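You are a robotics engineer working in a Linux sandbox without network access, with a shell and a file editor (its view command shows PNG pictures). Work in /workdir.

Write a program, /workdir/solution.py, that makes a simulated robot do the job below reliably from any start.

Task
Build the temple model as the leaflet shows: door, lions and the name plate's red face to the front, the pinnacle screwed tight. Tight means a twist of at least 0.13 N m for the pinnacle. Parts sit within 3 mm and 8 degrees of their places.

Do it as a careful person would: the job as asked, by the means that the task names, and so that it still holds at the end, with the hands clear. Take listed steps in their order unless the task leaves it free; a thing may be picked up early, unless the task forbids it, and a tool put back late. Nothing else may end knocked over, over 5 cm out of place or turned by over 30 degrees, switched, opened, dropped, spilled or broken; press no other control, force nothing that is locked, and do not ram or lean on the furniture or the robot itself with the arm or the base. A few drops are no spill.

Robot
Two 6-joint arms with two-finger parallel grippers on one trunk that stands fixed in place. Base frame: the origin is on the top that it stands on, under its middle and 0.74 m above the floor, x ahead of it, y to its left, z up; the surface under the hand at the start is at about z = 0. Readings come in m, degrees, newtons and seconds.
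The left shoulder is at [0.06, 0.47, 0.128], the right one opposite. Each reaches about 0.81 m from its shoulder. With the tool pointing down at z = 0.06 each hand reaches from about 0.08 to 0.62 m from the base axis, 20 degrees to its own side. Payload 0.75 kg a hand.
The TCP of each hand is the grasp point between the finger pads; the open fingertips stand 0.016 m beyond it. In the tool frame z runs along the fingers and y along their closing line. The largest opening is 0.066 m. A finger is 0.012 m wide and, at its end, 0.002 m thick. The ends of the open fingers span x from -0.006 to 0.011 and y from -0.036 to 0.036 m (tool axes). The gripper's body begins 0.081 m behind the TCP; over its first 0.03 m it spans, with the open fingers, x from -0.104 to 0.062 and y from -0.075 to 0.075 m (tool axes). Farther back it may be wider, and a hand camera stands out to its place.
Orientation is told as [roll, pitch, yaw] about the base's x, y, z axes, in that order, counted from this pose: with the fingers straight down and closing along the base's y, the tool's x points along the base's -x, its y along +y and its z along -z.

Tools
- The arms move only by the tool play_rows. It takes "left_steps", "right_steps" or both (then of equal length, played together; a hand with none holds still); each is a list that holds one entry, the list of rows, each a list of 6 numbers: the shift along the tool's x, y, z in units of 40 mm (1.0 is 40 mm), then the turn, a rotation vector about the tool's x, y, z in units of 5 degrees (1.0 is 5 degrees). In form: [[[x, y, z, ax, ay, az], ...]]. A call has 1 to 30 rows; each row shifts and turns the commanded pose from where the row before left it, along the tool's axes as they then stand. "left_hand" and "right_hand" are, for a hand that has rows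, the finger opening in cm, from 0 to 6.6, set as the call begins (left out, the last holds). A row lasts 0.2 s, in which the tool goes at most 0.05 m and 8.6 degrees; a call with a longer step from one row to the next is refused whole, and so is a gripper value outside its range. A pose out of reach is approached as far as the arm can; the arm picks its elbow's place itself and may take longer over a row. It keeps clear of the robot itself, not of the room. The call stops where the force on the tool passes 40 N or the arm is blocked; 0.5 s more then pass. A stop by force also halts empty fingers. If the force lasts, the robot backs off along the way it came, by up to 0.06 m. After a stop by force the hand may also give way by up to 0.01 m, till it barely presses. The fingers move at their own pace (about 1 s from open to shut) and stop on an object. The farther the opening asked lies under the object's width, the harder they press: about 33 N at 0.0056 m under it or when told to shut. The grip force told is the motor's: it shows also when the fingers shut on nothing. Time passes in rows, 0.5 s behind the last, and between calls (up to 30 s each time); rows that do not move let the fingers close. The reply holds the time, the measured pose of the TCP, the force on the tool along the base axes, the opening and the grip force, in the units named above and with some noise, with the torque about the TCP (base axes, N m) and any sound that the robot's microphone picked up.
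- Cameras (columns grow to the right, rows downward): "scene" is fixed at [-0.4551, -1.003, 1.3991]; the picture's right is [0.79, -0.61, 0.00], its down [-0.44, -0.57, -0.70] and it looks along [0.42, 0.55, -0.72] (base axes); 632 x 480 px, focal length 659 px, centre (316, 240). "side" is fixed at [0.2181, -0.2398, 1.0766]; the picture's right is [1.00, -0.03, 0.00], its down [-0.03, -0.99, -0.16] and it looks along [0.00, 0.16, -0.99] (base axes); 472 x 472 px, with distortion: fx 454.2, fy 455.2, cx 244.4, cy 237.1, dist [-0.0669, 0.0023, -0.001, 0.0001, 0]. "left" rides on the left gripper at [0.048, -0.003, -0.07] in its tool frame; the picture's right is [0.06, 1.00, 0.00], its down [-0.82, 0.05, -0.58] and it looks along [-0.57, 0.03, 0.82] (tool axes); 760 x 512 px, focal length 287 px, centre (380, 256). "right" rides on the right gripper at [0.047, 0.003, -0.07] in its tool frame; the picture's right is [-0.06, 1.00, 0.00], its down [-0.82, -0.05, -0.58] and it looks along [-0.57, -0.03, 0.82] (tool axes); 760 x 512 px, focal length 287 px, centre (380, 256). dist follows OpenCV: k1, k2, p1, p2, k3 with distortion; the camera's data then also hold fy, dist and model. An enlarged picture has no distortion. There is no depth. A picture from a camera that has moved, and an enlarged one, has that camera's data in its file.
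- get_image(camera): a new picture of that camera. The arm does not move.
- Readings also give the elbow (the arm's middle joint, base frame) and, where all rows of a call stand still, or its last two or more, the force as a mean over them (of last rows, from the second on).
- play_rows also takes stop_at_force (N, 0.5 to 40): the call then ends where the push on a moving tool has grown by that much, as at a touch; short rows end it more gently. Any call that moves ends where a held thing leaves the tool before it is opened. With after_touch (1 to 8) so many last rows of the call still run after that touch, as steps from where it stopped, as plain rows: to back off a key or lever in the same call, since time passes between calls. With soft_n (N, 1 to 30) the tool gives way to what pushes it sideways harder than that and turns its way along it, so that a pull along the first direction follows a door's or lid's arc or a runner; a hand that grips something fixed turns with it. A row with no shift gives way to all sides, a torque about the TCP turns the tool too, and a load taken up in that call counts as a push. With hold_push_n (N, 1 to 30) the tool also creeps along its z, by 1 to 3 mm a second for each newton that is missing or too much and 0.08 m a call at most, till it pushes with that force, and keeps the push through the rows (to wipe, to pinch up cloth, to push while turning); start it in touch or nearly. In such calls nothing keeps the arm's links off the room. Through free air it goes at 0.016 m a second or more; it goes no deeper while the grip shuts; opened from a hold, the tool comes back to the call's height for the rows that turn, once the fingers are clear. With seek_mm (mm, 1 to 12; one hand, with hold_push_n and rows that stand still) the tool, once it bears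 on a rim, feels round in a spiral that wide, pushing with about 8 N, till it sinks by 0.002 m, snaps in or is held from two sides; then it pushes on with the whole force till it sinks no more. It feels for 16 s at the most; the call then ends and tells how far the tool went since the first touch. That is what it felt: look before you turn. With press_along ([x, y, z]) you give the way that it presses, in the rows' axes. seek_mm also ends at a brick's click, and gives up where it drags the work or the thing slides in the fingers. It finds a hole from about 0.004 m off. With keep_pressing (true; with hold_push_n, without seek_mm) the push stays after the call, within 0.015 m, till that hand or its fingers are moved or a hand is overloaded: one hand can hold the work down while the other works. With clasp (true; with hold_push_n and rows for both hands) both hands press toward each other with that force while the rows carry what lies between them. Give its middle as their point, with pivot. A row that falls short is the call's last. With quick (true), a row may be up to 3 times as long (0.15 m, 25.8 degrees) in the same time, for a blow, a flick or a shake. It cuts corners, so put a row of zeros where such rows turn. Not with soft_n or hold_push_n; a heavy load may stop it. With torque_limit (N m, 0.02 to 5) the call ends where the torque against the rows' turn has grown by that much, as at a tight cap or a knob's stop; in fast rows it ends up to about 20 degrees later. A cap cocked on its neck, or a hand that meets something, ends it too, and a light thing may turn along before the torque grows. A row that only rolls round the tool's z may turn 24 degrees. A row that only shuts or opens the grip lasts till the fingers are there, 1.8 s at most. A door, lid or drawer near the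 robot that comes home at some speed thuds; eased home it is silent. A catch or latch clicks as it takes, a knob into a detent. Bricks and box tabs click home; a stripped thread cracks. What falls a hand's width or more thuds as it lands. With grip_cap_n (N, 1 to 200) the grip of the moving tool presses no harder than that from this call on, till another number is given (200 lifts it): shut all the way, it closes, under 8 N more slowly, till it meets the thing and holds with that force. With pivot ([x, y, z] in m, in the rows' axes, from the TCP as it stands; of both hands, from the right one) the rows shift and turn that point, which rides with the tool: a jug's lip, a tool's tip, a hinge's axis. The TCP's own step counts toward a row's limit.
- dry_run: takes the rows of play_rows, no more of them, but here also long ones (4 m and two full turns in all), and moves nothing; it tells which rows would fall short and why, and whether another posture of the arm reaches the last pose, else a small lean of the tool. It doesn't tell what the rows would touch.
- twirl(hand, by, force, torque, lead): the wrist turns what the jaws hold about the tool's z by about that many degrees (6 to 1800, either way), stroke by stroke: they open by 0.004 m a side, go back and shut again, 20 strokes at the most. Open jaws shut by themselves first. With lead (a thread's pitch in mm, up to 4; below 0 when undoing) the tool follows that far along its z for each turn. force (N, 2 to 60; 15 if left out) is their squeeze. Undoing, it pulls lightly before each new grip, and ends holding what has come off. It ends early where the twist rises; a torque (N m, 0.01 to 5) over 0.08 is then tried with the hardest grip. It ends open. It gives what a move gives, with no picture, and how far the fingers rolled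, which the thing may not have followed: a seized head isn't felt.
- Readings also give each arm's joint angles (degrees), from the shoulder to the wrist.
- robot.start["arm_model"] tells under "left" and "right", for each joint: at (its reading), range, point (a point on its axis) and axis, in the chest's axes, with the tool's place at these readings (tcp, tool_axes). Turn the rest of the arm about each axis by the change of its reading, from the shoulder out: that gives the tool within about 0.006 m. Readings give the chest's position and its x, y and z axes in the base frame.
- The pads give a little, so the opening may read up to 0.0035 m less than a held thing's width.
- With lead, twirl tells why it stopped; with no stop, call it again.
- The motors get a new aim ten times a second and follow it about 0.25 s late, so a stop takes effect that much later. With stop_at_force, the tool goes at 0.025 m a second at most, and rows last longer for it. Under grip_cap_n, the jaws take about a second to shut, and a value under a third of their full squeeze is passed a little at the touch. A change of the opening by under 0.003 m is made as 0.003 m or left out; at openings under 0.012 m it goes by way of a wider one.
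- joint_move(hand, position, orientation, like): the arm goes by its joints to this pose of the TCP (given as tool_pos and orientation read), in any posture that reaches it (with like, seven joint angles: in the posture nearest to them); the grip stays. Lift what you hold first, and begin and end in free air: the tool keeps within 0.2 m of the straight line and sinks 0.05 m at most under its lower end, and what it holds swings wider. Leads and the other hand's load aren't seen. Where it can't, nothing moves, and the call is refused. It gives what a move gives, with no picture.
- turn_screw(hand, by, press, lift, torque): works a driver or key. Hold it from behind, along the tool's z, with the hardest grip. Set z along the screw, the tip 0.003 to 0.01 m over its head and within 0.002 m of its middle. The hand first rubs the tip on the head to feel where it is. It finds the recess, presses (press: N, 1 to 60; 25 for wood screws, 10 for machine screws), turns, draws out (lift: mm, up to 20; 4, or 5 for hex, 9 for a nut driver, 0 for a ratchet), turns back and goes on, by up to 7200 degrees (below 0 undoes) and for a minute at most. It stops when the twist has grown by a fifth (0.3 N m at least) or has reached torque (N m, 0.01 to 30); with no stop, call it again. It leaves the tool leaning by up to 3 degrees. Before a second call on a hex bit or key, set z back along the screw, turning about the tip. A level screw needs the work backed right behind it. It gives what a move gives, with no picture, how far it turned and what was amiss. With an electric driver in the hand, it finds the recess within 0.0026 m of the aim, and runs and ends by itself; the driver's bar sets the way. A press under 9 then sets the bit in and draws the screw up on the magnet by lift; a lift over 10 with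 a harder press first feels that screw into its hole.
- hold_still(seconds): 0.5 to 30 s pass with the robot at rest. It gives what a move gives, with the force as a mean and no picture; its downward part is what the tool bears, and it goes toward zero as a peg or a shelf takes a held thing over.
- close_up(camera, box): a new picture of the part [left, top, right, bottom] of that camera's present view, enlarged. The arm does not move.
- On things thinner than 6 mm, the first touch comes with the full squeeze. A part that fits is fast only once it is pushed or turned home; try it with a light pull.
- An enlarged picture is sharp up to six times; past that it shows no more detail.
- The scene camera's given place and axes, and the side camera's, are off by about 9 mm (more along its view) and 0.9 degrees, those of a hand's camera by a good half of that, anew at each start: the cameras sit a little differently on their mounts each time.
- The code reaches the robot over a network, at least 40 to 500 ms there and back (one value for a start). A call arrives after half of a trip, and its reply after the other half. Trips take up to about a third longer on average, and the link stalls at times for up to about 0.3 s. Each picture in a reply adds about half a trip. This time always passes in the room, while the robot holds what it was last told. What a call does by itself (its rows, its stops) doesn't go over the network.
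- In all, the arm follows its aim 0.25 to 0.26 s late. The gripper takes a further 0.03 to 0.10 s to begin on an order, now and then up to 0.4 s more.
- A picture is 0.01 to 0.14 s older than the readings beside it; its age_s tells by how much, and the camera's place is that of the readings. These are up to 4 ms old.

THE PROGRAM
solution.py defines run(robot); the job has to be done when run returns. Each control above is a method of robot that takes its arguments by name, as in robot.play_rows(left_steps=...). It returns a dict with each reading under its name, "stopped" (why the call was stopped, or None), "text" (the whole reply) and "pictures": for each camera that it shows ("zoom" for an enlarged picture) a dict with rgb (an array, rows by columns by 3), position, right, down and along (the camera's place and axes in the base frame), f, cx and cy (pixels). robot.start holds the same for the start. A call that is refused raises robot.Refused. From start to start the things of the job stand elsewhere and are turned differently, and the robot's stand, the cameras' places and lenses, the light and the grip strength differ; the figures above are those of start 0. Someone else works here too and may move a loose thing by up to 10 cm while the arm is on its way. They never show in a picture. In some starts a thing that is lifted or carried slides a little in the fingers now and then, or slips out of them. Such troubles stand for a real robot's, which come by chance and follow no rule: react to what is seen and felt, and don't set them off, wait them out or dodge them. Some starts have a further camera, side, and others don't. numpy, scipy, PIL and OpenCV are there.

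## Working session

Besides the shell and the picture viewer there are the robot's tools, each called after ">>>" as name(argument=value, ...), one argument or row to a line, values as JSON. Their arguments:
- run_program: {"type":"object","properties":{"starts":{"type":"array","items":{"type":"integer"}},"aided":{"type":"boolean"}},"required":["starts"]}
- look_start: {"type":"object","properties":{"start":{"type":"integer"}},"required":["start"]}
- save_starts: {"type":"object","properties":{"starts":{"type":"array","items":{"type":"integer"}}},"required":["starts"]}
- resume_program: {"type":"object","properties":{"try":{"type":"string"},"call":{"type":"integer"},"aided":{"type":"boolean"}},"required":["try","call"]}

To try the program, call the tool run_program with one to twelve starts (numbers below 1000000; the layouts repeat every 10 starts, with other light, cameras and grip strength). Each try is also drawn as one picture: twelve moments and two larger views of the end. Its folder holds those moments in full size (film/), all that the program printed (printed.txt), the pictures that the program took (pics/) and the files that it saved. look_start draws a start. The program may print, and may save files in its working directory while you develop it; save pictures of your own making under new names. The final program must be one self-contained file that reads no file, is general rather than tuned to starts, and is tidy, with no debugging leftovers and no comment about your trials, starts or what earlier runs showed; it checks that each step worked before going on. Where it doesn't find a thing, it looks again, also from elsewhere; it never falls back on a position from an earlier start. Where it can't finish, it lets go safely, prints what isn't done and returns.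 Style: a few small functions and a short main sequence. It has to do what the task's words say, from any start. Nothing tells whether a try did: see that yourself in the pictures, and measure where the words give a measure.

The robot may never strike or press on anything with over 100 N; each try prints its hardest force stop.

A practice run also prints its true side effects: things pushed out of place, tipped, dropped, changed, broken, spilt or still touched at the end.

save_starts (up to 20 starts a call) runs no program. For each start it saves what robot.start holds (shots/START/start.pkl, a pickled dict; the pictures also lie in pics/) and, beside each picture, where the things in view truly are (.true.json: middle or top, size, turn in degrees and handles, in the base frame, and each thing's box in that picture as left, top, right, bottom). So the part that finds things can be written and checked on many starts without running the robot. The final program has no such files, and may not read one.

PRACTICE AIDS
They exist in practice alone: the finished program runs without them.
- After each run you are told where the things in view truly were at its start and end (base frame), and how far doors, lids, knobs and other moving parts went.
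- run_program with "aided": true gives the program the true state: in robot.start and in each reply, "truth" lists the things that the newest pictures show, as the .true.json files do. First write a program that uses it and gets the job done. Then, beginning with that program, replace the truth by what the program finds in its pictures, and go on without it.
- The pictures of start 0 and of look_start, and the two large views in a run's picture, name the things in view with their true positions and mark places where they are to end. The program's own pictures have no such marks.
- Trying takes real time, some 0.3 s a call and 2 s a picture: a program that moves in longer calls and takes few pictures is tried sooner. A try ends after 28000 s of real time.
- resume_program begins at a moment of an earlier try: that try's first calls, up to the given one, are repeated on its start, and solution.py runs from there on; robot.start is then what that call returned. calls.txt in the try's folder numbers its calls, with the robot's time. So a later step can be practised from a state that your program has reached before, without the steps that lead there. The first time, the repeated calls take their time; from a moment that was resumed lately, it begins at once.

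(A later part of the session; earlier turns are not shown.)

```bash
cd /workdir/dev; cat src/d_kin.py src/e_arm.py
```

```text
# ---------------------------------------------------------------- kinematics

DOWN = np.diag([-1.0, 1, -1])
MOVING = [0, 1, 3, 4, 5, 6]


class Chain:
    """One arm's geometry; the left arm's angles are mirrored so that both share the formulas."""

    def __init__(self, start, hand):
        model = start['arm_model'][hand]
        points = np.array(model['point'])[MOVING] * 1000
        self.sign = np.where([1, 0, 0, 1, 0, 1], np.sign(model['axis'][0][2]), 1.0)
        self.limits = np.sort(np.array(model['range'])[MOVING] * self.sign[:, None] * DEG)
        self.shoulder = np.array(start['chest position']) * 1000 + points[1]
        upper = points[2] - points[1]
        self.upper, self.fore = norm(upper), norm(points[4] - points[2])
        self.tool = norm(np.array(model['tcp']) * 1000 - points[4])
        self.bend = np.arctan2(upper @ np.cross(model['axis'][1], UP), upper[2]) - model['at'][1] * DEG

    def frames(self, q):
        """Points on the six axes, the axes, and the tool's pose."""
        R, p, points, axes = np.eye(3), self.shoulder, [], []
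        upper = self.upper * np.array([np.sin(self.bend), 0, np.cos(self.bend)])
        links = (0 * UP, upper, 0 * UP, self.fore * UP, 0 * UP, self.tool * UP)
        for angle, axis, link in zip(q, np.eye(3)[[2, 1, 1, 2, 1, 2]], links):
            points.append(p)
            axes.append(R @ axis)
            R = R @ rot(axis * angle)
            p = p + R @ link
        return np.array(points), np.array(axes), pose(p, R)

    def forward(self, q):
        return self.frames(q)[2]

    def jacobian(self, q, point=(0, 0, 0)):
        points, axes, T = self.frames(q)
        return np.c_[np.cross(axes, apply(T, point) - points), axes].T

    def refine(self, q, T):
        """Angles near q that give the pose more exactly."""
        weight = np.array([1, 1, 1, 100, 100, 100])
        J = self.jacobian(q) * weight[:, None]
        return q + np.linalg.solve(J.T @ J + 10 * np.eye(6), J.T @ (gap(T, self.forward(q)) * weight))

    def inverse(self, T):
        """Angles with the elbow up, for one pose or an array of them; out of reach the arm is straight."""
        x, y, z = np.moveaxis(T[..., :3, 3] - self.tool * T[..., :3, 2] - self.shoulder, -1, 0)
        span = np.clip(np.sqrt(x * x + y * y + z * z), 50, self.upper + self.fore - 0.001)
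        lean, waist = np.arctan2(np.hypot(x, y), z), np.arctan2(y, x)
        upper = lean - np.arccos((span ** 2 + self.upper ** 2 - self.fore ** 2) / (2 * span * self.upper))
        fore = lean + np.arccos((span ** 2 + self.fore ** 2 - self.upper ** 2) / (2 * span * self.fore))
        cw, sw, cf, sf = np.cos(waist), np.sin(waist), np.cos(fore), np.sin(fore)
        axes = np.array([[cw * cf, sw * cf, -sf], [-sw, cw, 0 * cw], [cw * sf, sw * sf, cf]])
        R = np.einsum('ij...,...jk->ik...', axes, T[..., :3, :3])
        return np.stack([waist, upper - self.bend, fore - upper + self.bend, np.arctan2(R[1, 2], R[0, 2]),
                         np.arccos(np.clip(R[2, 2], -1, 1)), np.arctan2(R[2, 1], -R[2, 0])], -1)

    def levers(self, q):
        """Gravity's lever on each joint (m)."""
        _, shoulder, elbow, roll, pitch, _ = np.moveaxis(q, -1, 0)
        sf, cf, zero = np.sin(shoulder + elbow), np.cos(shoulder + elbow), 0 * roll
        return np.stack([zero, self.upper * np.sin(shoulder + self.bend) + self.fore * sf, self.fore * sf,
                         -self.tool * sf * np.sin(pitch) * np.sin(roll),
                         self.tool * (cf * np.sin(pitch) + sf * np.cos(pitch) * np.cos(roll)), zero], -1) / 1000

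    def strain(self, q):
        """How awkward a posture is: 0 is easy, infinite is too near a limit or a singular pose."""
        elbow, roll, pitch = (q[..., 2] - self.bend) / DEG, np.abs(q[..., 3]) / DEG, q[..., 4] / DEG
        slack = np.minimum(q - self.limits[:, 0], self.limits[:, 1] - q).min(-1) / DEG
        cost = np.maximum(0, 34 - elbow) / 10 + np.maximum(0, 30 - pitch) / 15 + np.maximum(0, 15 - slack) / 10
        return np.where((elbow > 13) & (elbow < 140) & (pitch > 14) & (roll < 100) & (slack > 5), cost, np.inf)


def read_pose(reply, hand):
    R = Rotation.from_euler('xyz', reply[hand + '_orientation'], degrees=True).as_matrix() @ DOWN
    return pose(np.array(reply[hand + '_tool_pos']) * 1000, R)


# ---------------------------------------------------------------- one arm

SAG = np.array([0, -2.4, -1.4, -2.4, -1.3, 0]) * DEG
FRICTION = np.array([0.11, 0.08, 0.3, 0.14, 0.15, 0.16]) * DEG
LOAD_FRICTION = np.array([0, 1.42, 0, 0, 0, 0]) * DEG
SCATTER = 0.12 * DEG
SUBSETS = np.array(list(itertools.product((0, 1), repeat=6))[1:], float)
OPEN = 66


class Trouble(Exception):
    """A step did not work."""


class Arm:
    """Angles q are those that the motors read; poses are true ones, by way of the calibration.

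    The calibration holds 6 joint offsets, 6 joints' flex, the camera's twist on its mount and the stand's twist."""

    SPREAD = np.r_[np.array([1, 1, 1, 3, 3, 3, 0.01, 1.2, 1.2, 1, 1, 0.01]) * DEG, 5, 5, 6, np.full(3, 0.5 * DEG),
                   1.5, 1.5, 1.5, np.full(3, 0.25 * DEG)]

    def __init__(self, robot, hand):
        self.robot, self.hand, self.chain = robot, hand, Chain(robot.start, hand)
        self.mount = inv(read_pose(robot.start, hand)) @ camera_pose(robot.start['pictures'][hand])
        self.lens = {key: robot.start['pictures'][hand][key] for key in ('f', 'cx', 'cy')}
        self.errors, self.lead, self.load = np.zeros(24), np.zeros((2, 6)), None
        self.table = np.zeros(2)
        self.read(robot.start)
        self.aim, self.synced = self.q, False

    def read(self, reply):
        rough = np.array(reply[self.hand + '_joint angles'])[MOVING] * DEG * self.chain.sign
        self.q = self.chain.refine(rough, read_pose(reply, self.hand))
        self.width = reply[self.hand + '_width'] * 1000
        self.reply = reply

    # -------- calibrated kinematics

    @property
    def stand(self):
        return nudged(pose(self.chain.shoulder), self.errors[18:]) @ pose(-self.chain.shoulder)

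    def true_angles(self, q):
        return q + self.errors[:6] + self.errors[6:12] * self.chain.levers(q)

    def tool(self, q=None):
        return self.stand @ self.chain.forward(self.true_angles(self.q if q is None else q))

    @property
    def eye(self):
        """The camera's pose in the tool's frame."""
        return nudged(self.mount, self.errors[12:18])

    def camera(self, q):
        return self.tool(q) @ self.eye

    def solve(self, T):
        q = self.chain.inverse(inv(self.stand) @ T)
        return 2 * q - self.true_angles(q)

    def sensitivity(self, q, point):
        """The twist, about a point, that each calibration value gives to the camera."""
        points, axes, T = self.chain.frames(self.true_angles(q))
        joints = np.c_[np.cross(axes, point - points), axes].T
        mount = carried(T[:3, :3], point - apply(T, self.eye[:3, 3]))
        return np.c_[joints, joints * self.chain.levers(q), mount, carried(np.eye(3), point - self.chain.shoulder)]

    @property
    def twist(self):
        """The torque (N m) against the wrist's clockwise turn."""
        return -np.dot(self.reply[self.hand + '_torque'], self.chain.forward(self.q)[:3, 2])

    def riders(self):
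        held = [(self.load.shape, self.load.T)] if self.load else []
        return [(fingers(round(self.width)), np.eye(4))] + held

    # -------- pictures

    def picture(self, box):
        data = self.robot.close_up(camera=self.hand, box=box)['pictures']['zoom']
        return View(data, self, self.chain.refine(self.q, camera_pose(data) @ inv(self.mount)))

    def snap(self, points, margin):
        """A picture, enlarged on these points of the room."""
        local = apply(inv(self.camera(self.q)), points)
        centre, depth = np.array([self.lens['cx'], self.lens['cy']]), np.maximum(local[:, 2:], 20)
        pixels, pad = local[:, :2] / depth * self.lens['f'] + centre, margin / depth * self.lens['f']
        low, high = np.clip((pixels - pad).min(0), 0, 2 * centre), np.clip((pixels + pad).max(0), 0, 2 * centre)
        half = centre * max(1 / 6, *((high - low) / 2 / centre))
        middle = np.clip((low + high) / 2, half, 2 * centre - half)
        return self.picture([int(round(v)) for v in (*(middle - half), *(middle + half))])

    # -------- motion

    def command(self, q, way):
        """The motors' aim that brings the joints to q when they move this way (-1 to 1)."""
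        levers = self.chain.levers(q)
        down, up = self.lead + np.outer((-1, 1), FRICTION + LOAD_FRICTION * np.abs(levers))
        return q + SAG * levers + (up + down) / 2 + way * (up - down) / 2

    def sync(self):
        """Sets the commanded pose anew, in free air."""
        self.aim = self.command(self.q, 0)
        T = self.chain.forward(self.aim)
        angles = Rotation.from_matrix(T[:3, :3] @ DOWN).as_euler('xyz', degrees=True)
        like = np.insert(self.aim * self.chain.sign / DEG, 2, 0)
        self.read(self.robot.joint_move(hand=self.hand, position=(T[:3, 3] / 1000).tolist(),
                                        orientation=angles.tolist(), like=like.tolist()))
        self.synced = True

    def play(self, aims, **options):
        """Sends the motors through these aims, a row each; False if the robot stopped on the way."""
        rows = []
        for aim in aims:
            step = inv(self.chain.forward(self.aim)) @ self.chain.forward(aim)
            parts = int(max(norm(step[:3, 3]) / 46, norm(rotvec(step[:3, :3])) / DEG / 8.2)) + 1
            poses = [self.chain.forward(q) for q in np.linspace(self.aim, aim, parts + 1)]
            steps = [inv(a) @ b for a, b in zip(poses, poses[1:])]
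            rows += [np.r_[s[:3, 3] / 40, rotvec(s[:3, :3]) / DEG / 5].round(6).tolist() for s in steps]
            self.aim = aim
        for first in range(0, len(rows), 30):
            self.read(self.robot.play_rows(**{self.hand + '_steps': [rows[first:first + 30]]}, **options))
            if self.reply['stopped']:
                self.aim, self.synced = self.q, False
                return False
        return True

    def follow(self, path, speed=32.0, free=True, **options):
        """Goes through joint angles at up to so many mm a row. A free arm comes to rest at the end and learns its friction."""
        path = np.vstack([self.q] + [np.linspace(a, b, 7)[1:] for a, b in zip([self.q, *path], path)])
        poses = [self.chain.forward(q) for q in path]
        steps = np.array([gap(a, b) for a, b in zip(poses, poses[1:])])
        length = np.r_[0, np.cumsum(np.maximum(norm(steps[:, :3], axis=1) / speed, norm(steps[:, 3:], axis=1) / DEG / 7) + 1e-6)]
        count = int(length[-1] + min(1.5, 2 * length[-1])) + 1
        pace = np.minimum(1, (np.minimum(np.arange(count), np.arange(count)[::-1]) + 0.7) / 2.2)
        marks = np.r_[0, np.cumsum(pace)] / pace.sum() * length[-1]
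        goals = np.array([np.interp(marks, length, column) for column in path.T]).T
        ways = np.clip(np.diff(goals, axis=0) / (0.04 * DEG), -1, 1)
        aims = [self.command(q, way) for q, way in zip(goals[1:], ways)]
        if not self.play(aims + aims[-1:] + [self.command(path[-1], 0)] * free, **options):
            return False
        if free:
            self.learn(path[-1], ways[-1])
        return True

    def learn(self, goal, way):
        self.lead += 0.3 * np.clip(goal - self.q, -0.5 * DEG, 0.5 * DEG) * np.array([way <= -1, way >= 1])

    def line(self, T, start=None):
        """Joint angles along the straight way to a pose."""
        start = self.tool() if start is None else start
        twist = gap(T, start)
        shares = np.linspace(0, 1, int(norm(twist[:3]) / 12 + norm(twist[3:]) / DEG / 6) + 2)[1:]
        return self.solve(np.array([nudged(start, twist * share) for share in shares]))

    def settle(self, T, point, weight):
        """Nudges as few joints as will do till a point of the tool is where the pose has it, the weighted error under 1."""
        lead, errors = self.lead.copy(), [0] * 3
        for _ in range(10):
            error = weight @ gap(T @ pose(point), self.tool() @ pose(point))
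            errors.append(norm(error))
            if errors[-1] < 1:
                return True
            if min(errors[-4:]) > 3:
                break
            J = weight @ self.chain.jacobian(self.true_angles(self.q), point) * SUBSETS[:, None]
            steps = np.linalg.solve(J.transpose(0, 2, 1) @ J + np.eye(6) / (3 * DEG) ** 2, J.transpose(0, 2, 1) @ error[:, None])
            left = ((error - (J @ steps)[..., 0]) ** 2).sum(1) + (J ** 2).sum((1, 2)) * SCATTER ** 2 * 0.6
            step = steps[left.argmin(), :, 0]
            goal, way = self.q + step, np.sign(step.round(6))
            pulse = self.command(goal, np.where(way == 0, (0, -0.4, 0, 0, 0, 0), way))
            if not self.play([pulse, pulse, self.command(goal, 0)]):
                break
            self.learn(goal, way)
        self.lead = lead
        return False

    def relax(self):
        """Takes the push off what the hand bears on."""
        self.play([self.command(self.q, 0.5 * np.sign(self.aim - self.command(self.q, 0)))])

    def grip(self, width, rows=1, **options):
        self.play([self.aim] * rows, **{self.hand + '_hand': round(min(width, OPEN) / 10, 2)}, **options)
```

```bash
cd /workdir/dev; cat src/f_scene.py src/g_plan.py
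```

```text
# ---------------------------------------------------------------- what stands where

ON_TABLE = doubt((4, 4, 0.05), (0.05, 0.05, 10))
WALL = 740


def spheres(a, b, radius):
    points = np.linspace(a, b, int(norm(np.subtract(b, a)) / radius * 2) + 2)
    return np.c_[points, np.full(len(points), radius)]


def from_segment(cloud, a, b):
    along = np.clip((cloud[:, :3] - a) @ (b - a) / norm(b - a) ** 2, 0, 1)
    return norm(cloud[:, :3] - a - np.outer(along, b - a), axis=1) - cloud[:, 3]


class Sighting:
    """A body's pose as one picture has it, in the camera's frame, and how well."""

    def __init__(self, view, body, screens, landmark):
        H, g, _ = edge_terms(view, body, screens, 0.55)
        covariance = inv(H + inv(doubt(10, 10)))
        T, ray = nudged(body.T, covariance @ g), body.middle - view.T[:3, 3]
        blur = 0.12 / min(body.shape.reach, 60)
        covariance += doubt(0.15, 0.06 + blur / DEG, lever=T[:3, 3] - body.middle)
        covariance[:3, :3] += np.outer(ray, ray) * blur ** 2
        self.weight = np.linalg.cholesky(inv(covariance)).T
        self.arm, self.q, self.T, self.landmark = view.arm, view.q, inv(view.T) @ T, landmark

    def terms(self):
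        """The weighted miss, and how it changes with the landmark's twist and with the arm's calibration."""
        frame = self.arm.camera(self.q) if self.landmark else self.arm.eye
        seen = frame @ self.T
        if self.landmark:
            return self.weight @ gap(seen, self.landmark.T), self.weight, -self.weight @ self.arm.sensitivity(self.q, seen[:3, 3])
        R = self.arm.tool(self.q)[:3, :3]
        weight, J = self.weight @ carried(R, (0, 0, 0)), np.zeros((6, 24))
        J[:, 12:18] = carried(np.eye(3), -frame[:3, 3])
        return weight @ gap(seen, np.eye(4)), None, -weight @ J


class Scene:
    """The things on the table, and the sightings from which they and the arms' calibrations are reckoned."""

    def __init__(self, arms):
        self.arms, self.things, self.sightings, self.lost, self.base = arms, [], [], [], None

    def add(self, kind, T, covariance=ON_TABLE):
        body = Body(kind.shape, T, kind)
        body.expected, body.prior = T, inv(covariance)
        self.things.append(body)
        return body

    def move(self, body, T, covariance=ON_TABLE):
        """A thing that has been moved begins anew as a landmark."""
        self.things.remove(body)
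        return self.add(body.kind, T, covariance)

    def around(self, body):
        return [other for other in self.things if other is not body]

    def adjust(self, rounds=2):
        """Least squares over the calibrations and the landmarks, with little weight on stray sightings."""
        marks = list(dict.fromkeys(s.landmark for s in self.sightings if s.landmark))
        span = {arm: np.arange(24) + 24 * k for k, arm in enumerate(self.arms)}
        span.update({mark: np.arange(6) + 48 + 6 * k for k, mark in enumerate(marks)})
        for _ in range(rounds):
            H = block_diag(*[np.diag(Arm.SPREAD ** -2)] * 2, *[mark.prior for mark in marks])
            g = H @ np.concatenate([-arm.errors for arm in self.arms] + [gap(mark.expected, mark.T) for mark in marks])
            for sighting in self.sightings:
                miss, by_mark, by_arm = sighting.terms()
                at, J = span[sighting.arm], by_arm
                if sighting.landmark:
                    at, J = np.r_[at, span[sighting.landmark]], np.c_[J, by_mark]
                sighting.miss = norm(miss)
                trust = 1 / np.sqrt(1 + miss @ miss / 16)
                H[np.ix_(at, at)] += trust * J.T @ J
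                g[at] += trust * J.T @ miss
            step = np.linalg.solve(H, g)
            for arm in self.arms:
                arm.errors = arm.errors + step[span[arm]]
            for mark in marks:
                mark.T = nudged(mark.T, step[span[mark]])

    def other(self, arm):
        return self.arms[arm is self.arms[0]]

    def obstacles(self, arm, without=(), alone=False):
        """Spheres (x, y, z, radius) on all that this arm has to keep clear of; alone, the other arm is taken to be away."""
        fixed = [spheres((0, 0, 20), (0, 0, 40), 52), spheres((0, 0, 60), (-150, 0, 560), 40)]
        for foot in (a.chain.shoulder * (1, 1, 0) for a in self.arms):
            fixed += [spheres(foot, foot + 130 * UP, 72), spheres(foot, foot - (130, 0, 0), 75)]
            fixed += [spheres(foot + 70 * way, foot + 99 * way, 12) for way in (rot(UP * k * DEG)[0] for k in range(0, 360, 10))]
        if not alone:
            points, _, T = self.other(arm).chain.frames(self.other(arm).q)
            fixed += [spheres(points[1], points[2], 60), spheres(points[2], points[4], 60),
                      spheres(points[4], apply(T, (0, 0, -90)), 112)]
        clouds = [apply(b.T, b.shape.cloud) for b in self.things if b not in without]
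        return np.vstack(fixed + [np.c_[cloud, np.zeros(len(cloud))] for cloud in clouds])


def clearance(arm, q, width, cloud, load=None, enough=40, floor=True):
    """How far the arm stays from the table, the wall and the obstacles. Only the fingers and the load may come close."""
    points, _, T = arm.chain.frames(arm.true_angles(q))
    T = arm.stand @ T
    high = cloud[cloud[:, 2] + cloud[:, 3] > min(points[2, 2], points[4, 2]) - 55 - enough]
    least = min(enough, from_segment(high, points[2], points[4]).min(initial=np.inf) - 55)
    local = (cloud[:, :3] - T[:3, 3]) @ T[:3, :3]
    solids = [(s, 0) for s in fingers(round(width)).solids] + [(s, 6) for s in GRIPPER_BODY] + [(load, 0)] * bool(load)
    close = norm(local - (0, 0, -80), axis=1) - cloud[:, 3] < 200 + enough
    local, radii = local[close], cloud[close, 3]
    for solid, berth in solids:
        corners = apply(T, solid.points)
        near = norm(local - solid.middle, axis=1) - radii < solid.reach + enough
        gaps = -solid.depth(local[near]) - radii[near]
        least = min(least, min(corners[:, 2].min() if floor else np.inf, WALL - corners[:, 0].max(), gaps.min(initial=np.inf)) - berth)
    return least


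# ---------------------------------------------------------------- planning

SIGHT = rot([0, -12 * DEG, 0])
LEANS = np.array([5, 10, 17, 25, 35, 44, 52, 60, 70, 90, 107])


@functools.lru_cache(None)
def grasps_of(kind):
    """Tool poses in the part's frame, and the part's width at each. The pinnacle's axis is kept on the tool's."""
    rows = []
    for point, angles, width in kind.grips:
        for angle, lean in itertools.product(angles, np.r_[0, LEANS, -LEANS] * DEG):
            R = rot(UP * angle * DEG) @ DOWN @ rot([0, lean, 0])
            pads = PADS * (kind is not PINNACLE or abs(lean) > 20 * DEG, 1, 1)
            rows.append((pose(point + UP * 2.5 * abs(np.sin(2 * lean)) - R @ pads, R), width))
    return np.array([T for T, _ in rows]), np.array([width for _, width in rows])


def backed(T, distance):
    return T @ pose((0, 0, -distance))


def standoff(kind):
    """How far the hand backs off from a grasp to be clear of the part."""
    return kind.shape.size[2] - kind.grips[0][0][2] + 28


def held_solid(kind, T):
    return Solid(apply(T, kind.hull.points))


class Moves:
    """The cost of holding a part at each of some poses, for each arm and grasp; the room is consulted on demand."""

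    def __init__(self, scene, body, poses, rise):
        self.scene, self.body, self.poses, self.rise = scene, body, np.array(poses), rise
        self.grasps, self.widths = grasps_of(body.kind)
        tools = self.poses[:, None] @ self.grasps
        lean = np.arccos(np.clip(-tools[..., 2, 2], -1, 1)) / DEG
        self.cost = np.array([self.strain(arm, tools) for arm in scene.arms]) + np.where(lean < 62, (lean / 30) ** 2, np.inf)
        self.known = np.isinf(self.cost)
        self.clouds = [scene.obstacles(arm, [body], alone=True) for arm in scene.arms]

    def stations(self, arm, tools):
        return [arm.solve(T) for T in (tools, lifted(tools, self.rise), backed(tools, standoff(self.body.kind)))]

    def strain(self, arm, tools):
        at, above, near = self.stations(arm, tools)
        leap = np.maximum(np.abs(above - at), np.abs(near - at)).max(-1) > 40 * DEG
        return np.where(leap, np.inf, arm.chain.strain(at) + (arm.chain.strain(above) + arm.chain.strain(near)) / 4)

    def confirm(self, a, p, g):
        """Adds the cost of coming near other things; True if that was known before."""
        if self.known[a, p, g]:
            return True
        arm, cloud, width, kind = self.scene.arms[a], self.clouds[a], self.widths[g], self.body.kind
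        at, above, near = self.stations(arm, self.poses[p] @ self.grasps[g])
        own = apply(self.poses[p], kind.shape.cloud)
        tight = clearance(arm, at, width + 10, np.vstack([cloud, np.c_[own, np.zeros(len(own))]]))
        around = min(clearance(arm, q, width + 12, cloud[cloud[:, 2] > self.poses[p][2, 3] + 8], floor=False) for q in (at, above, near))
        self.cost[a, p, g] += np.inf if min(tight, around) < 0.5 else max(0, 8 - around) / 4
        self.known[a, p, g] = True
        return False


def free_spots(scene, body, around, radius):
    """Places on the table with room for the part and for the fingers."""
    grid = np.mgrid[-radius:radius + 1:35, -radius:radius + 1:35].reshape(2, -1).T + around[:2]
    grid = grid[(grid[:, 0] > 70) & (grid[:, 0] < 600) & (np.abs(grid[:, 1]) < 520)]
    cloud = np.vstack([scene.obstacles(arm, [body], alone=True)[::3] for arm in scene.arms])
    cloud = cloud[cloud[:, 2] - cloud[:, 3] < 120]
    room = np.array([(norm(cloud[:, :2] - spot, axis=1) - cloud[:, 3]).min() for spot in grid])
    return grid[room > norm(body.shape.size[:2]) / 2 + 22]


def plan_move(scene, body, goals, rise, stopovers=()):
    """The arm, the grasp and the pose of the next move: to a goal, or to a stopover from which a goal is in reach."""
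    here, there = Moves(scene, body, [body.T], 25), Moves(scene, body, goals, rise)
    via = Moves(scene, body, stopovers, 25) if len(stopovers) else None
    while True:
        last = there.cost.min(1)
        total, legs = here.cost[:, 0] + last, []
        if via:
            onward = via.cost + last[:, None]
            detour = via.cost + onward.min((0, 2))[:, None] + 4
            total = here.cost[:, 0] + np.minimum(last, detour.min(1))
        a, g = np.unravel_index(total.argmin(), total.shape)
        if np.isinf(total[a, g]):
            return None
        b, h = a, g
        if via and detour[a, :, g].min() < last[a, g]:
            spot = detour[a, :, g].argmin()
            b, h = np.unravel_index(onward[:, spot].argmin(), total.shape)
            legs = [(via, a, spot, g), (via, b, spot, h)]
        legs += [(there, b, there.cost[b, :, h].argmin(), h), (here, a, 0, g)]
        if all(moves.confirm(*index) for moves, *index in legs):
            return scene.arms[a], g, legs[0][0].poses[legs[0][2]], legs[0][0] is there


def hoisted(arm, q, height, pull, ahead):
    """The posture with the tool at least this high and this far ahead, drawn toward the shoulder as far as that takes."""
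    T = arm.tool(q)
    inward = unit((arm.chain.shoulder - T[:3, 3]) * (1, 1, 0))
    T = pose(np.maximum(0, (ahead - T[0, 3], 0, height - T[2, 3]))) @ T
    options = arm.solve(np.array([pose(inward * d) @ T for d in range(pull, pull + 200, 15)]))
    easy = (arm.chain.strain(options) < 2.5) & (np.abs(options - q).max(1) < 90 * DEG)
    return options[easy.argmax()] if easy.any() else q - (0, (height - arm.tool(q)[2, 3] > 0) * 12 * DEG, 0, 0, 0, 0)


def plan_route(scene, arm, goal):
    """Postures that lead to the goal over and around all things, or None."""
    cloud, load = scene.obstacles(arm), arm.load and held_solid(arm.load.kind, arm.load.T)
    ends = [(arm.tool(q)[:3, 3], clearance(arm, q, arm.width, cloud, load)) for q in (arm.q, goal)]

    def is_free(q, berth):
        at = arm.tool(q)[:3, 3]
        need = min(berth, *[room - 3 + 0.15 * norm(at - end) for end, room in ends])
        return clearance(arm, q, arm.width, cloud, load, need) >= need

    hangs = 16 if load is None else max(16, load.points[:, 2].max())
    detours = sorted(itertools.product(range(60, 341, 40), (0, 70, 140), (0, 130)), key=sum)
    for berth, (height, pull, ahead) in itertools.product((25, 8), detours):
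        path = [arm.q, *[hoisted(arm, q, height + hangs, pull, ahead) for q in (arm.q, goal)], goal]
        trial = [q for a, b in zip(path, path[1:]) for q in np.linspace(a, b, int(norm((b - a) * (5, 5, 4, 2, 2, 1)) * 5) + 2)[1:]]
        if all(is_free(trial[k], berth) for k in spread(len(trial)).argsort()[::-1]):
            return path[1:]
    return None


def viewpoints(arm, target, distance, lowest=35, count=600):
    """Postures in which the camera has the target before it, clear of the fingers, and where the camera then is."""
    angles = RANDOM.uniform((-180, 90 + lowest, -180), (180, 178, 180), (count, 3))
    R = Rotation.from_euler('ZYZ', angles, degrees=True).as_matrix()
    eyes = target - R[:, :, 2] * RANDOM.uniform(distance, 1.4 * distance, (count, 1))
    T = np.tile(np.eye(4), (count, 1, 1))
    T[:, :3, :3] = R @ SIGHT.T
    T[:, :3, 3] = eyes - T[:, :3, :3] @ arm.eye[:3, 3]
    q = arm.solve(T)
    usable = (arm.chain.strain(q) < 3) & (T[:, 2, 2] < -0.3)
    return q[usable], eyes[usable]
```

```bash
cd /workdir/dev; cat src/h_search.py src/i_work.py
```

```text
# ---------------------------------------------------------------- searching pictures for a shape

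BINS = 8
HUES = {GOLD: [(-0.25, -0.1), (-0.12, -0.33), (0.03, -0.5), (0.17, -0.38), (0.2, -0.65), (0.3, -0.8), (0.2, -0.9), (0.3, -1.1)],
        RED: [(0.33, 0.12), (0.45, 0.02), (0.55, -0.15), (0.7, -0.12), (0.8, -0.25), (0.65, -0.3)], PALE: [(-0.17, 0.24), (-0.28, 0.38)],
        DARK: [(-0.06, 0.27), (0.07, 0.18), (0.2, 0.05)], WOOD: [(0.03, -0.13), (0.15, -0.25)],
        COPPER: [(0.2, -0.1), (0.37, -0.18), (0.53, -0.3), (0.6, -0.5), (0.6, -0.7)]}


def chroma(rgb):
    """Red and blue against green, which neither shade nor exposure changes much."""
    logs = np.log(np.asarray(rgb, np.float32) + 8)
    return logs[..., ::2] - logs[..., 1:2]


@functools.lru_cache(None)
def colour_table():
    """How like each colour, and last how like the table top, a chroma is; chromas count from the table top's."""
    hues = np.moveaxis(np.mgrid[-60:61, -60:61], 0, -1) / 50
    bare = np.exp(-(hues ** 2).sum(-1) / 0.08 ** 2)
    near = [np.exp(-((hues[:, :, None] - HUES[colour]) ** 2).sum(-1).min(-1) / 0.15 ** 2) for colour in sorted(HUES)]
    return np.array([*(np.array(near) * (1 - bare)), bare], np.float32)


def edge_maps(rgb, slack):
    """For each direction of the normal, how much more an edge within so many pixels runs that way than any other."""
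    smooth = cv2.GaussianBlur(np.asarray(rgb, np.float32), (0, 0), 0.8)
    slope = cv2.Sobel(smooth, -1, 1, 0, ksize=1) + 1j * cv2.Sobel(smooth, -1, 0, 1, ksize=1)
    double = (slope ** 2).sum(2) / (smooth.mean(2) + 60) ** 2
    clear, angle = np.abs(double) / (np.abs(double) + 0.11 ** 2), np.angle(double)
    maps = [clear * np.exp(2.5 * (np.cos(angle - 2 * np.pi * k / BINS) - 1)) for k in range(BINS)]
    maps = np.array([cv2.GaussianBlur(cv2.dilate(m, np.ones((3, 3))), (0, 0), slack / 2) for m in maps])
    return maps - 0.7 * maps.mean(0)


class Window:
    """The part of a view round some points, as maps of edges and colours; known things are blanked out."""

    def __init__(self, view, points, slack, known):
        pixels, scale = view.project(points), min(view.scale(points.mean(0)), view.f / 60)
        self.view, self.low = view, np.clip(pixels.min(0), 0, view.size - 40).astype(int)
        high = np.clip(pixels.max(0), self.low + 40, view.size).astype(int)
        self.zoom, self.slack = np.clip(2.5 / (slack * scale), 0.1, 1), np.clip(slack * scale, 1.7, 2.5)
        self.rgb = cv2.resize(view.rgb[self.low[1]:high[1], self.low[0]:high[0]], None, fx=self.zoom, fy=self.zoom,
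                              interpolation=cv2.INTER_AREA)
        free = np.ones(self.rgb.shape[:2], np.float32)
        for body in [*view.blind, *known]:
            for solid in body.shape.solids:
                corners = apply(body.T, solid.points)
                if view.local(corners)[:, 2].max() > 10:
                    cv2.fillConvexPoly(free, cv2.convexHull(np.clip(self.pixels(corners), -2e4, 2e4).astype(np.int32)), 0)
        self.free = cv2.erode(free, np.ones((3, 3)), borderValue=0)
        hue = np.clip((chroma(cv2.GaussianBlur(self.rgb, (0, 0), 0.8)) - view.arm.table) * 50 + 60.5, 0, 120).astype(int)
        self.colours = colour_table()[:, hue[..., 0], hue[..., 1]]

    def edges(self):
        return edge_maps(self.rgb, self.slack)

    def pixels(self, points):
        return (self.view.project(points) - self.low + 0.5) * self.zoom - 0.5

    def read(self, maps, layers, points, shifts):
        """For each shift of the points, the mean of what their layers hold, and the share of them that show."""
        pixels = np.clip(self.pixels(points + shifts[:, None]) + 0.5, 0, np.array(self.free.shape[::-1]) - 1).astype(int)
        u, v = pixels[..., 0], pixels[..., 1]
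        free = self.free[v, u]
        return np.array([(maps[layers, v, u] * free).sum(1), free.sum(1)]) / max(1, len(points))

    def scores(self, shape, T, shifts):
        """Edge and colour evidence for the shape at each shift from a pose."""
        eye = apply(inv(T), self.view.T[:3, 3])
        points, along = visible_edges(shape, eye, shape.reach / 10)
        points, faces = apply(T, points), visible_faces(shape, eye, 70)
        du, dv = (self.pixels(points + along @ T[:3, :3].T * 0.1) - self.pixels(points)).T
        return [self.read(self.edges, np.round(np.arctan2(du, -dv) / np.pi * BINS).astype(int) % BINS, points, shifts),
                self.read(self.colours, faces[:, 7].astype(int), apply(T, faces[:, :3]), shifts)]


def visible_faces(shape, eye, count):
    rows = shape.faces
    area = np.maximum(0, (unit(eye - rows[:, :3]) * rows[:, 3:6]).sum(1)) * rows[:, 6]
    rows = rows[spread(len(rows)) * area.sum() < area * count]
    return rows[~shape.hides(eye, rows[:, :3])]


def grid(radius, step, axes=2):
    """Shifts that fill a disc, or a ball."""
    steps = np.arange(-int(radius / step), int(radius / step) + 1) * step
    shifts = np.array(list(itertools.product(steps, steps, steps if axes == 3 else [0])), float)
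    return shifts[norm(shifts, axis=1) <= radius]


def turns_of(T, degrees):
    return [nudged(T, np.r_[0, 0, 0, UP * turn * DEG]) for turn in degrees]


def search(views, shape, poses, shifts, slack, known=()):
    """The best score of the shape in any of the poses and shifted by any of the shifts, and the pose that has it."""
    points = np.vstack([apply(T, shape.points) for T in poses])
    span = box(*zip(points.min(0) + shifts.min(0) - 4, points.max(0) + shifts.max(0) + 4)).points
    windows = [Window(view, span, slack, known) for view in views]
    sums = np.array([np.sum([window.scores(shape, T, shifts) for window in windows], axis=0) for T in poses])
    score = (sums[:, :, 0] / (sums[:, :, 1] + 0.3) * [[2], [0.5]]).sum(1)
    best, shift = np.unravel_index(score.argmax(), score.shape)
    return score.max(), pose(shifts[shift]) @ poses[best]


def likely_places(views, kind, cells, known):
    """The cells at which the views show something with the part's colours and with bare table round it, best first."""
    faces = visible_faces(kind.shape, np.array([-300, -400, 1000]), 24)
    spin = Rotation.from_rotvec(np.outer(spread(len(faces)), 2 * np.pi * UP))
    points, halo = spin.apply(faces[:, :3]), spin.apply((norm(kind.shape.size[:2]) / 2 + 6, 0, 0))[:13]
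    sums = np.zeros((3, 2, len(cells)))
    for view in views:
        seen = view.sees(cells, [])
        if seen.any():
            window = Window(view, np.vstack([cells[seen], cells[seen] + 60 * UP]), 4, known)
            sums[..., seen] += [window.read(window.colours, layers, where, cells[seen])
                                for layers, where in ((faces[:, 7].astype(int), points), (-1, points), (-1, halo))]
    own, bare, around = sums[:, 0] / (sums[:, 1] + 0.3)
    score = (own + 0.2) * np.maximum(0, around - bare) * around
    for body in known:
        score[body.shape.depth(apply(inv(body.T), cells + UP)) > -5] = 0
    while score.max() > 0.01:
        place = cells[score.argmax()]
        score[norm(cells - place, axis=1) < max(22, 0.5 * kind.shape.reach)] = 0
        yield place


# ---------------------------------------------------------------- moving about and looking

PARKED = {'left': pose((300, 540, 260), DOWN), 'right': pose((300, -540, 260), DOWN)}


def go(scene, arm, goal, alone=True):
    """Takes the arm to a posture; the other arm first gets out of the way."""
    if alone:
        park(scene, scene.other(arm))
    for _ in range(3):
        if not arm.synced:
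            arm.sync()
        path = plan_route(scene, arm, goal)
        if path is None:
            raise Trouble('no free way for the %s arm' % arm.hand)
        arrived = arm.follow(path)
        check_grip(arm)
        if arrived:
            return
    raise Trouble('the %s arm was stopped: %s' % (arm.hand, arm.reply['stopped']))


def check_grip(arm):
    if arm.load and arm.width < 0.3 * arm.load.width:
        raise Trouble('the %s slipped out of the fingers' % arm.load.kind.name)


def park(scene, arm):
    if norm(gap(PARKED[arm.hand], arm.tool())[:3]) > 80:
        go(scene, arm, arm.solve(PARKED[arm.hand]), alone=False)


def visible_share(scene, arm, q, body):
    eye, tool = arm.camera(q)[:3, 3], arm.tool(q)
    points = apply(body.T, visible_edges(body.shape, apply(inv(body.T), eye), body.shape.reach / 6)[0])
    screens = [other for other in scene.around(body) if other.kind is not UNSEEN]
    return 1 - hidden(eye, points, screens + [Body(shape, tool @ T) for shape, T in arm.riders()]).mean()


def nearest_arm(scene, point):
    return min(scene.arms, key=lambda arm: norm(point - arm.chain.shoulder))


def face(scene, arm, body, distance, liking=None):
    """Takes the arm where its camera sees the body well; liking gives each posture and eye a further cost."""
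    q, eyes = viewpoints(arm, body.middle, distance, 35, 2000)
    cost = arm.chain.strain(q) / 2 + norm((q - arm.q) * (1.5, 1.5, 1.5, 1, 1, 0.7), axis=1) + (liking(q, eyes) if liking else 0)
    cloud = scene.obstacles(arm, alone=True)
    for k in cost.argsort()[:150]:
        if clearance(arm, q[k], arm.width, cloud) > 35 and visible_share(scene, arm, q[k], body) > 0.65:
            go(scene, arm, q[k])
            return True
    return False


def measure(scene, view, body, radius, turn):
    """The body as the picture has it, up to so many mm and degrees from where it is thought to be; None if it isn't there."""
    screens, covariance = scene.around(body), doubt(2, 2, lever=body.T[:3, 3] - body.middle)
    seen = Body(body.shape, body.T)
    if refit(view, seen, screens, covariance, 0) > 0.66:
        return seen
    slack = np.clip(body.shape.reach / 25, 1.2, 2.5)
    poses = turns_of(body.T, range(-turn, turn + 1, 3) if body.kind.turns or not body.upright else [0])
    before = [other for other in screens if norm(view.local(other.middle)) < norm(view.local(body.middle)) and other.placed]
    score, seen.T = search([view], body.shape, poses, grid(radius, slack), slack, before)
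    match = refit(view, seen, screens, covariance, 6)
    return seen if match > 0.45 and score + match > 1.1 else None


def learn(scene, view, body, seen):
    scene.sightings.append(Sighting(view, seen, scene.around(body), body))
    scene.adjust()
    view.refresh()


def sight(scene, arm, body, radius, turn=0):
    """Takes a picture of a thing; where it is found, the scene learns from it."""
    view = arm.snap(body.points, radius + 4)
    seen = measure(scene, view, body, radius, turn)
    if seen:
        learn(scene, view, body, seen)
    return bool(seen)
```

```bash
cd /workdir/dev; cat src/j_survey.py
```

```text
# ---------------------------------------------------------------- surveying the table

FLOOR = np.mgrid[30:700:5, -650:651:5, 0:1].reshape(3, -1).T.astype(float)
UNSEEN = Kind('unseen things', [box((30, 700), 700, (0, 100)), Solid(LEAFLET.shape.points * (1, 1.7, 1) + (600, 0, 0))])
BAND = ([0, 0, 380, 256], [380, 0, 760, 256])
LOOSE = [LARGE_ROOF, MIDDLE_ROOF, SMALL_ROOF, GROUND, MIDDLE, TOP, STAIR, STUPA, STUPA, BLOCK, PLATE, LION, LION, PINNACLE, RING]


def covered(arm, q, points):
    """Which points show well in the part of the picture that the fingers leave free."""
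    T = arm.camera(q)
    local = apply(inv(T), points)
    across, down = (local[:, :2] / np.maximum(local[:, 2:], 1)).T
    steep = (T[2, 3] - points[:, 2]) / norm(local, axis=1) > 0.62
    return steep & (np.abs(across) < 1.15) & (down > -0.8) & (down < -0.3) & (norm(local, axis=1) * local[:, 2] < 450 ** 2)


def survey_postures(scene, arm, cells):
    """A short round of postures from which each cell is seen twice."""
    cells = cells[RANDOM.permutation(len(cells))[:400]] + 20 * UP
    q = np.vstack([viewpoints(arm, cell, 280, 50, 60)[0] for cell in cells[:150]])
    cloud = scene.obstacles(arm, alone=True)
    q = np.array([p for p in RANDOM.permutation(q)[:500] if arm.tool(p)[0, 3] > 120 and clearance(arm, p, OPEN, cloud, enough=50) >= 50])
    cover, need, chosen = np.array([covered(arm, p, cells) for p in q]), np.ones(len(cells)), []
    while len(q) and len(chosen) < 8 and (cover @ need).max() > 0.02 * len(cells):
        best = (cover @ need).argmax()
        need = np.where(cover[best], (need == 1) * 0.4, need)
        cover[norm(q - q[best], axis=1) < 0.3] = False
        chosen.append(q[best])
    while chosen:
        yield chosen.pop(norm(np.array(chosen) - arm.q, axis=1).argmin())


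def look_over(scene, cells):
    """Pictures of these cells of the table, each arm taking those on its side."""
    views = []
    for arm in sorted(scene.arms, key=lambda arm: abs(arm.tool()[1, 3])):
        own = cells[cells[:, 1] * np.sign(arm.chain.shoulder[1]) > -90]
        if len(own) > 0.3 * len(cells):
            for q in survey_postures(scene, arm, own):
                go(scene, arm, q)
                views += [arm.picture(half) for half in BAND]
    return views


def table_chroma(views):
    samples = [view.rgb[tuple(view.project(FLOOR[::31][view.sees(FLOOR[::31], view.blind)]).astype(int).T[::-1])] for view in views]
    hues = chroma(np.vstack(samples))
    return np.median(hues[norm(hues - np.median(hues, axis=0), axis=1) < 0.1], axis=0)


def pin_down(views, kind, rests, centre, known):
    """The best score and pose of a part that rests near a place in one of these ways."""
    slack, radius = max(2, kind.shape.reach / 16), max(16, 0.35 * kind.shape.reach)
    shown = [view.sees(centre + kind.shape.points * 0.6, [*view.blind, *known]).mean() * view.scale(centre) ** 0.5 for view in views]
    views = [views[k] for k in np.argsort(shown)[::-1][:5] if shown[k] > 0]
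    if not views:
        return 0, None
    step = 1.6 * slack / norm(kind.shape.size[:2] / 2) / DEG
    poses = [flat(*centre, yaw * DEG) @ rest for rest in rests for yaw in np.arange(0, kind.period(rest), step)]
    poses = [T for T in poses if kind is not LEAFLET or T[:3, 0] @ centre > 0]
    score, T = search(views, kind.shape, poses, grid(radius, slack), slack, known)
    for finer in (0.5,) if slack < 7 else (1, 0.5, 0.25):
        ways = (0, 90, 180, 270) if kind.grips and kind.turns == 1 and T[2, 2] > 0.99 else (0,)
        poses = turns_of(T, np.add.outer(ways, np.linspace(-2, 2, 5) * step * finer).ravel())
        score, T = search(views, kind.shape, poses, grid(4, 0.8) * slack * finer, slack * finer, known)
    return score, T


def find(scene, views, kind, cells):
    """The best score and pose of a part among the likely places."""
    blocks = [body for body in scene.things if body.kind is BLOCK and kind is PLATE]
    trials = [([pose(5 * UP)], block.T[:3, 3], scene.around(block)) for block in blocks]
    places = list(itertools.islice(likely_places(views, kind, cells, scene.things), 6))
    ways = [kind.rests[:1]] + [kind.rests[1:]] * bool(kind.grips and kind.rests[1:])
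    trials += [(rests, place, scene.things) for rests in ways for place in places]
    best = 0, None
    for trial in trials:
        best = max(best, pin_down(views, kind, *trial), key=lambda found: found[0])
        if best[0] > (1.2 if kind is LEAFLET else 0.88 if kind is PLATE else 0.97):
            break
    return best


def look_for(scene, kind, near):
    """Adds a part to the scene, looking first round a place and then ever wider."""
    for radius in (120, 250, 2000, 2000):
        cells = FLOOR[norm(FLOOR[:, :2] - near[:2], axis=1) < radius]
        views = look_over(scene, cells)
        score, T = find(scene, views, kind, cells)
        if score > 0.78:
            return enrol(scene, views, kind, T)
    raise Trouble('the %s is nowhere to be seen' % kind.name)


def enrol(scene, views, kind, T):
    body = scene.add(kind, T, ON_TABLE if T[2, 2] > 0.99 else doubt((4, 4, 1), (4, 4, 10)))
    body.views = views
    return body


def front_evidence(scene, body):
    """For each side of the part, how much it looks like the front rather than like the others; 0 where it wasn't seen."""
    points, colour, sides = FRONTS[body.kind]
    sums = np.zeros((sides, 2))
    for view in body.views:
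        seen = Body(body.shape, body.T)
        if not view.sees(body.middle[None], view.blind)[0] or fit([view], seen, scene.around(body), doubt(2, 1)) < 0.35:
            continue
        window = Window(view, seen.points, 0.5, ())
        for k in range(sides):
            T = seen.T @ flat(0, 0, 0, 2 * np.pi * k / sides)
            where, slant = apply(T, points), unit(view.T[:3, 3] - seen.middle) @ -T[:3, 0]
            if slant > 0.4 and view.sees(where, scene.around(body)).all():
                sums[k] += slant * window.read(window.colours, colour, where, np.zeros((1, 3)))[:, 0]
    return (sums[:, 0] - 0.33 * sums[:, 1]) / (sums[:, 1] + 0.1)


def find_front(scene, body):
    """Turns the body in the scene so that its front is the marked side; looks at more sides till that is plain."""
    sides = FRONTS[body.kind][2]
    for attempt in range(6):
        evidence = front_evidence(scene, body)
        second, best = evidence.argsort()[-2:]
        T = body.T @ flat(0, 0, 0, 2 * np.pi * best / sides)
        if evidence[best] - evidence[second] > 0.17:
            scene.things.remove(body)
            return enrol(scene, None, body.kind, T)
        outward = np.array([body.T[:3, :3] @ rot(UP * 2 * np.pi * k / sides)[:, 0] for k in (best, second)]) * -1
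        arm = sorted(scene.arms, key=lambda arm: norm(body.middle - arm.chain.shoulder))[attempt % 3 == 2]
        if face(scene, arm, body, 150, lambda q, eyes: -15 * np.minimum(0.65, (unit(eyes - body.middle) @ outward.T).max(1))):
            body.views = body.views + [arm.snap(body.points, 20)]
    raise Trouble("the front of the %s can't be made out" % body.kind.name)


# ---------------------------------------------------------------- calibrating the arms on the base

def see_fingers(scene, arm):
    """Finds the camera's place on the hand from where the fingertips show."""
    tips = Body(fingertips(arm.width), arm.tool())
    view = arm.snap(apply(tips.T, tips.shape.edges[:, :3]), 14)
    view.blind = []
    tips.T = search([view], tips.shape, [arm.tool(view.q)], grid(22, 1.5, 3), 1.5)[1]
    if fit([view], tips, [], doubt(3, 0.4, lever=tips.T[:3, 3] - view.T[:3, 3]), 2) < 0.66:
        return False
    scene.sightings.append(Sighting(view, tips, [], None))
    scene.adjust()
    return True


def see_base(scene, arm, spread):
    """Finds the base in a picture whose camera may be off by so many degrees, and learns from it."""
    base = scene.base
    view = arm.snap(base.points, 25)
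    known = any(sighting.landmark for sighting in scene.sightings)
    poses = turns_of(base.T, range(-6, 7, 3) if known else range(0, 360, 6))
    T = search([view], base.shape, poses, grid(14 * spread, 5), 5)[1]
    poses = [nudged(T, np.r_[0, 0, 0, turn]) for turn in RANDOM.normal(size=(10 * spread, 3)) * spread / 2 * DEG]
    seen = Body(base.shape, search([view], base.shape, [T] + poses, grid(12, 3, 3), 3)[1])
    if refit(view, seen, [], doubt(5, 2), 12, 0.68) < 0.6:
        return False
    if not known:
        base.T = base.expected = flat(*seen.T[:2, 3], 0, yaw_of(seen.T))
    scene.sightings.append(Sighting(view, seen, [], base))
    scene.adjust(3)
    return True


def calibrate(scene, arm):
    """Looks at the fingertips, and at the base from several very different postures."""
    postures, fingers_seen, count = [arm.q], False, 0
    for _ in range(14):
        face(scene, arm, scene.base, 210,
             lambda q, eyes: -5 * np.minimum(1.2, norm((q[:, None] - postures)[..., 3:] * (1.5, 1.5, 1), axis=2).min(1)))
        postures.append(arm.q)
        fingers_seen = fingers_seen or see_fingers(scene, arm)
        count += see_base(scene, arm, 5 if count < 2 else 2)
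        if count >= 5 and fingers_seen:
            return
    raise Trouble("the %s arm's camera can't make out the base" % arm.hand)


def learn_from(scene, views, body):
    """Improves the calibration by all views that show a thing."""
    for view in views:
        view.refresh()
        seen = view.sees(body.middle[None], view.blind)[0] and measure(scene, view, body, 6, 0)
        if seen:
            learn(scene, view, body, seen)
    for view in views:
        view.refresh()


def survey(scene):
    """Finds the base, calibrates both arms on it, and finds the leaflet and all parts."""
    unseen = [scene.add(UNSEEN, flat(0, y)) for y in (-350, 350)]
    views = look_over(scene, FLOOR)
    for arm in scene.arms:
        arm.table = table_chroma([view for view in views if view.arm is arm])
    for _ in range(3):
        place = next(likely_places(views, BASE, FLOOR[::3], []), None)
        if place is not None:
            break
        views += look_over(scene, FLOOR)
    else:
        raise Trouble('the base is nowhere to be seen')
    scene.base = scene.add(BASE, pose(place), doubt((30, 30, 0.05), (0.02, 0.02, 10)))
    scene.things = unseen
    for arm in sorted(scene.arms, key=lambda arm: abs(arm.tool()[1, 3])):
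        calibrate(scene, arm)
    scene.things, missing = [scene.base], []
    learn_from(scene, views, scene.base)
    for kind in [LEAFLET] + LOOSE:
        score, T = find(scene, views, kind, FLOOR)
        if score > 0.8:
            learn_from(scene, views * (kind in TOWER[:6]), enrol(scene, views, kind, T))
        else:
            missing.append((kind, scene.base.T if T is None else T))
    for kind, T in missing:
        look_for(scene, kind, T[:3, 3])
```

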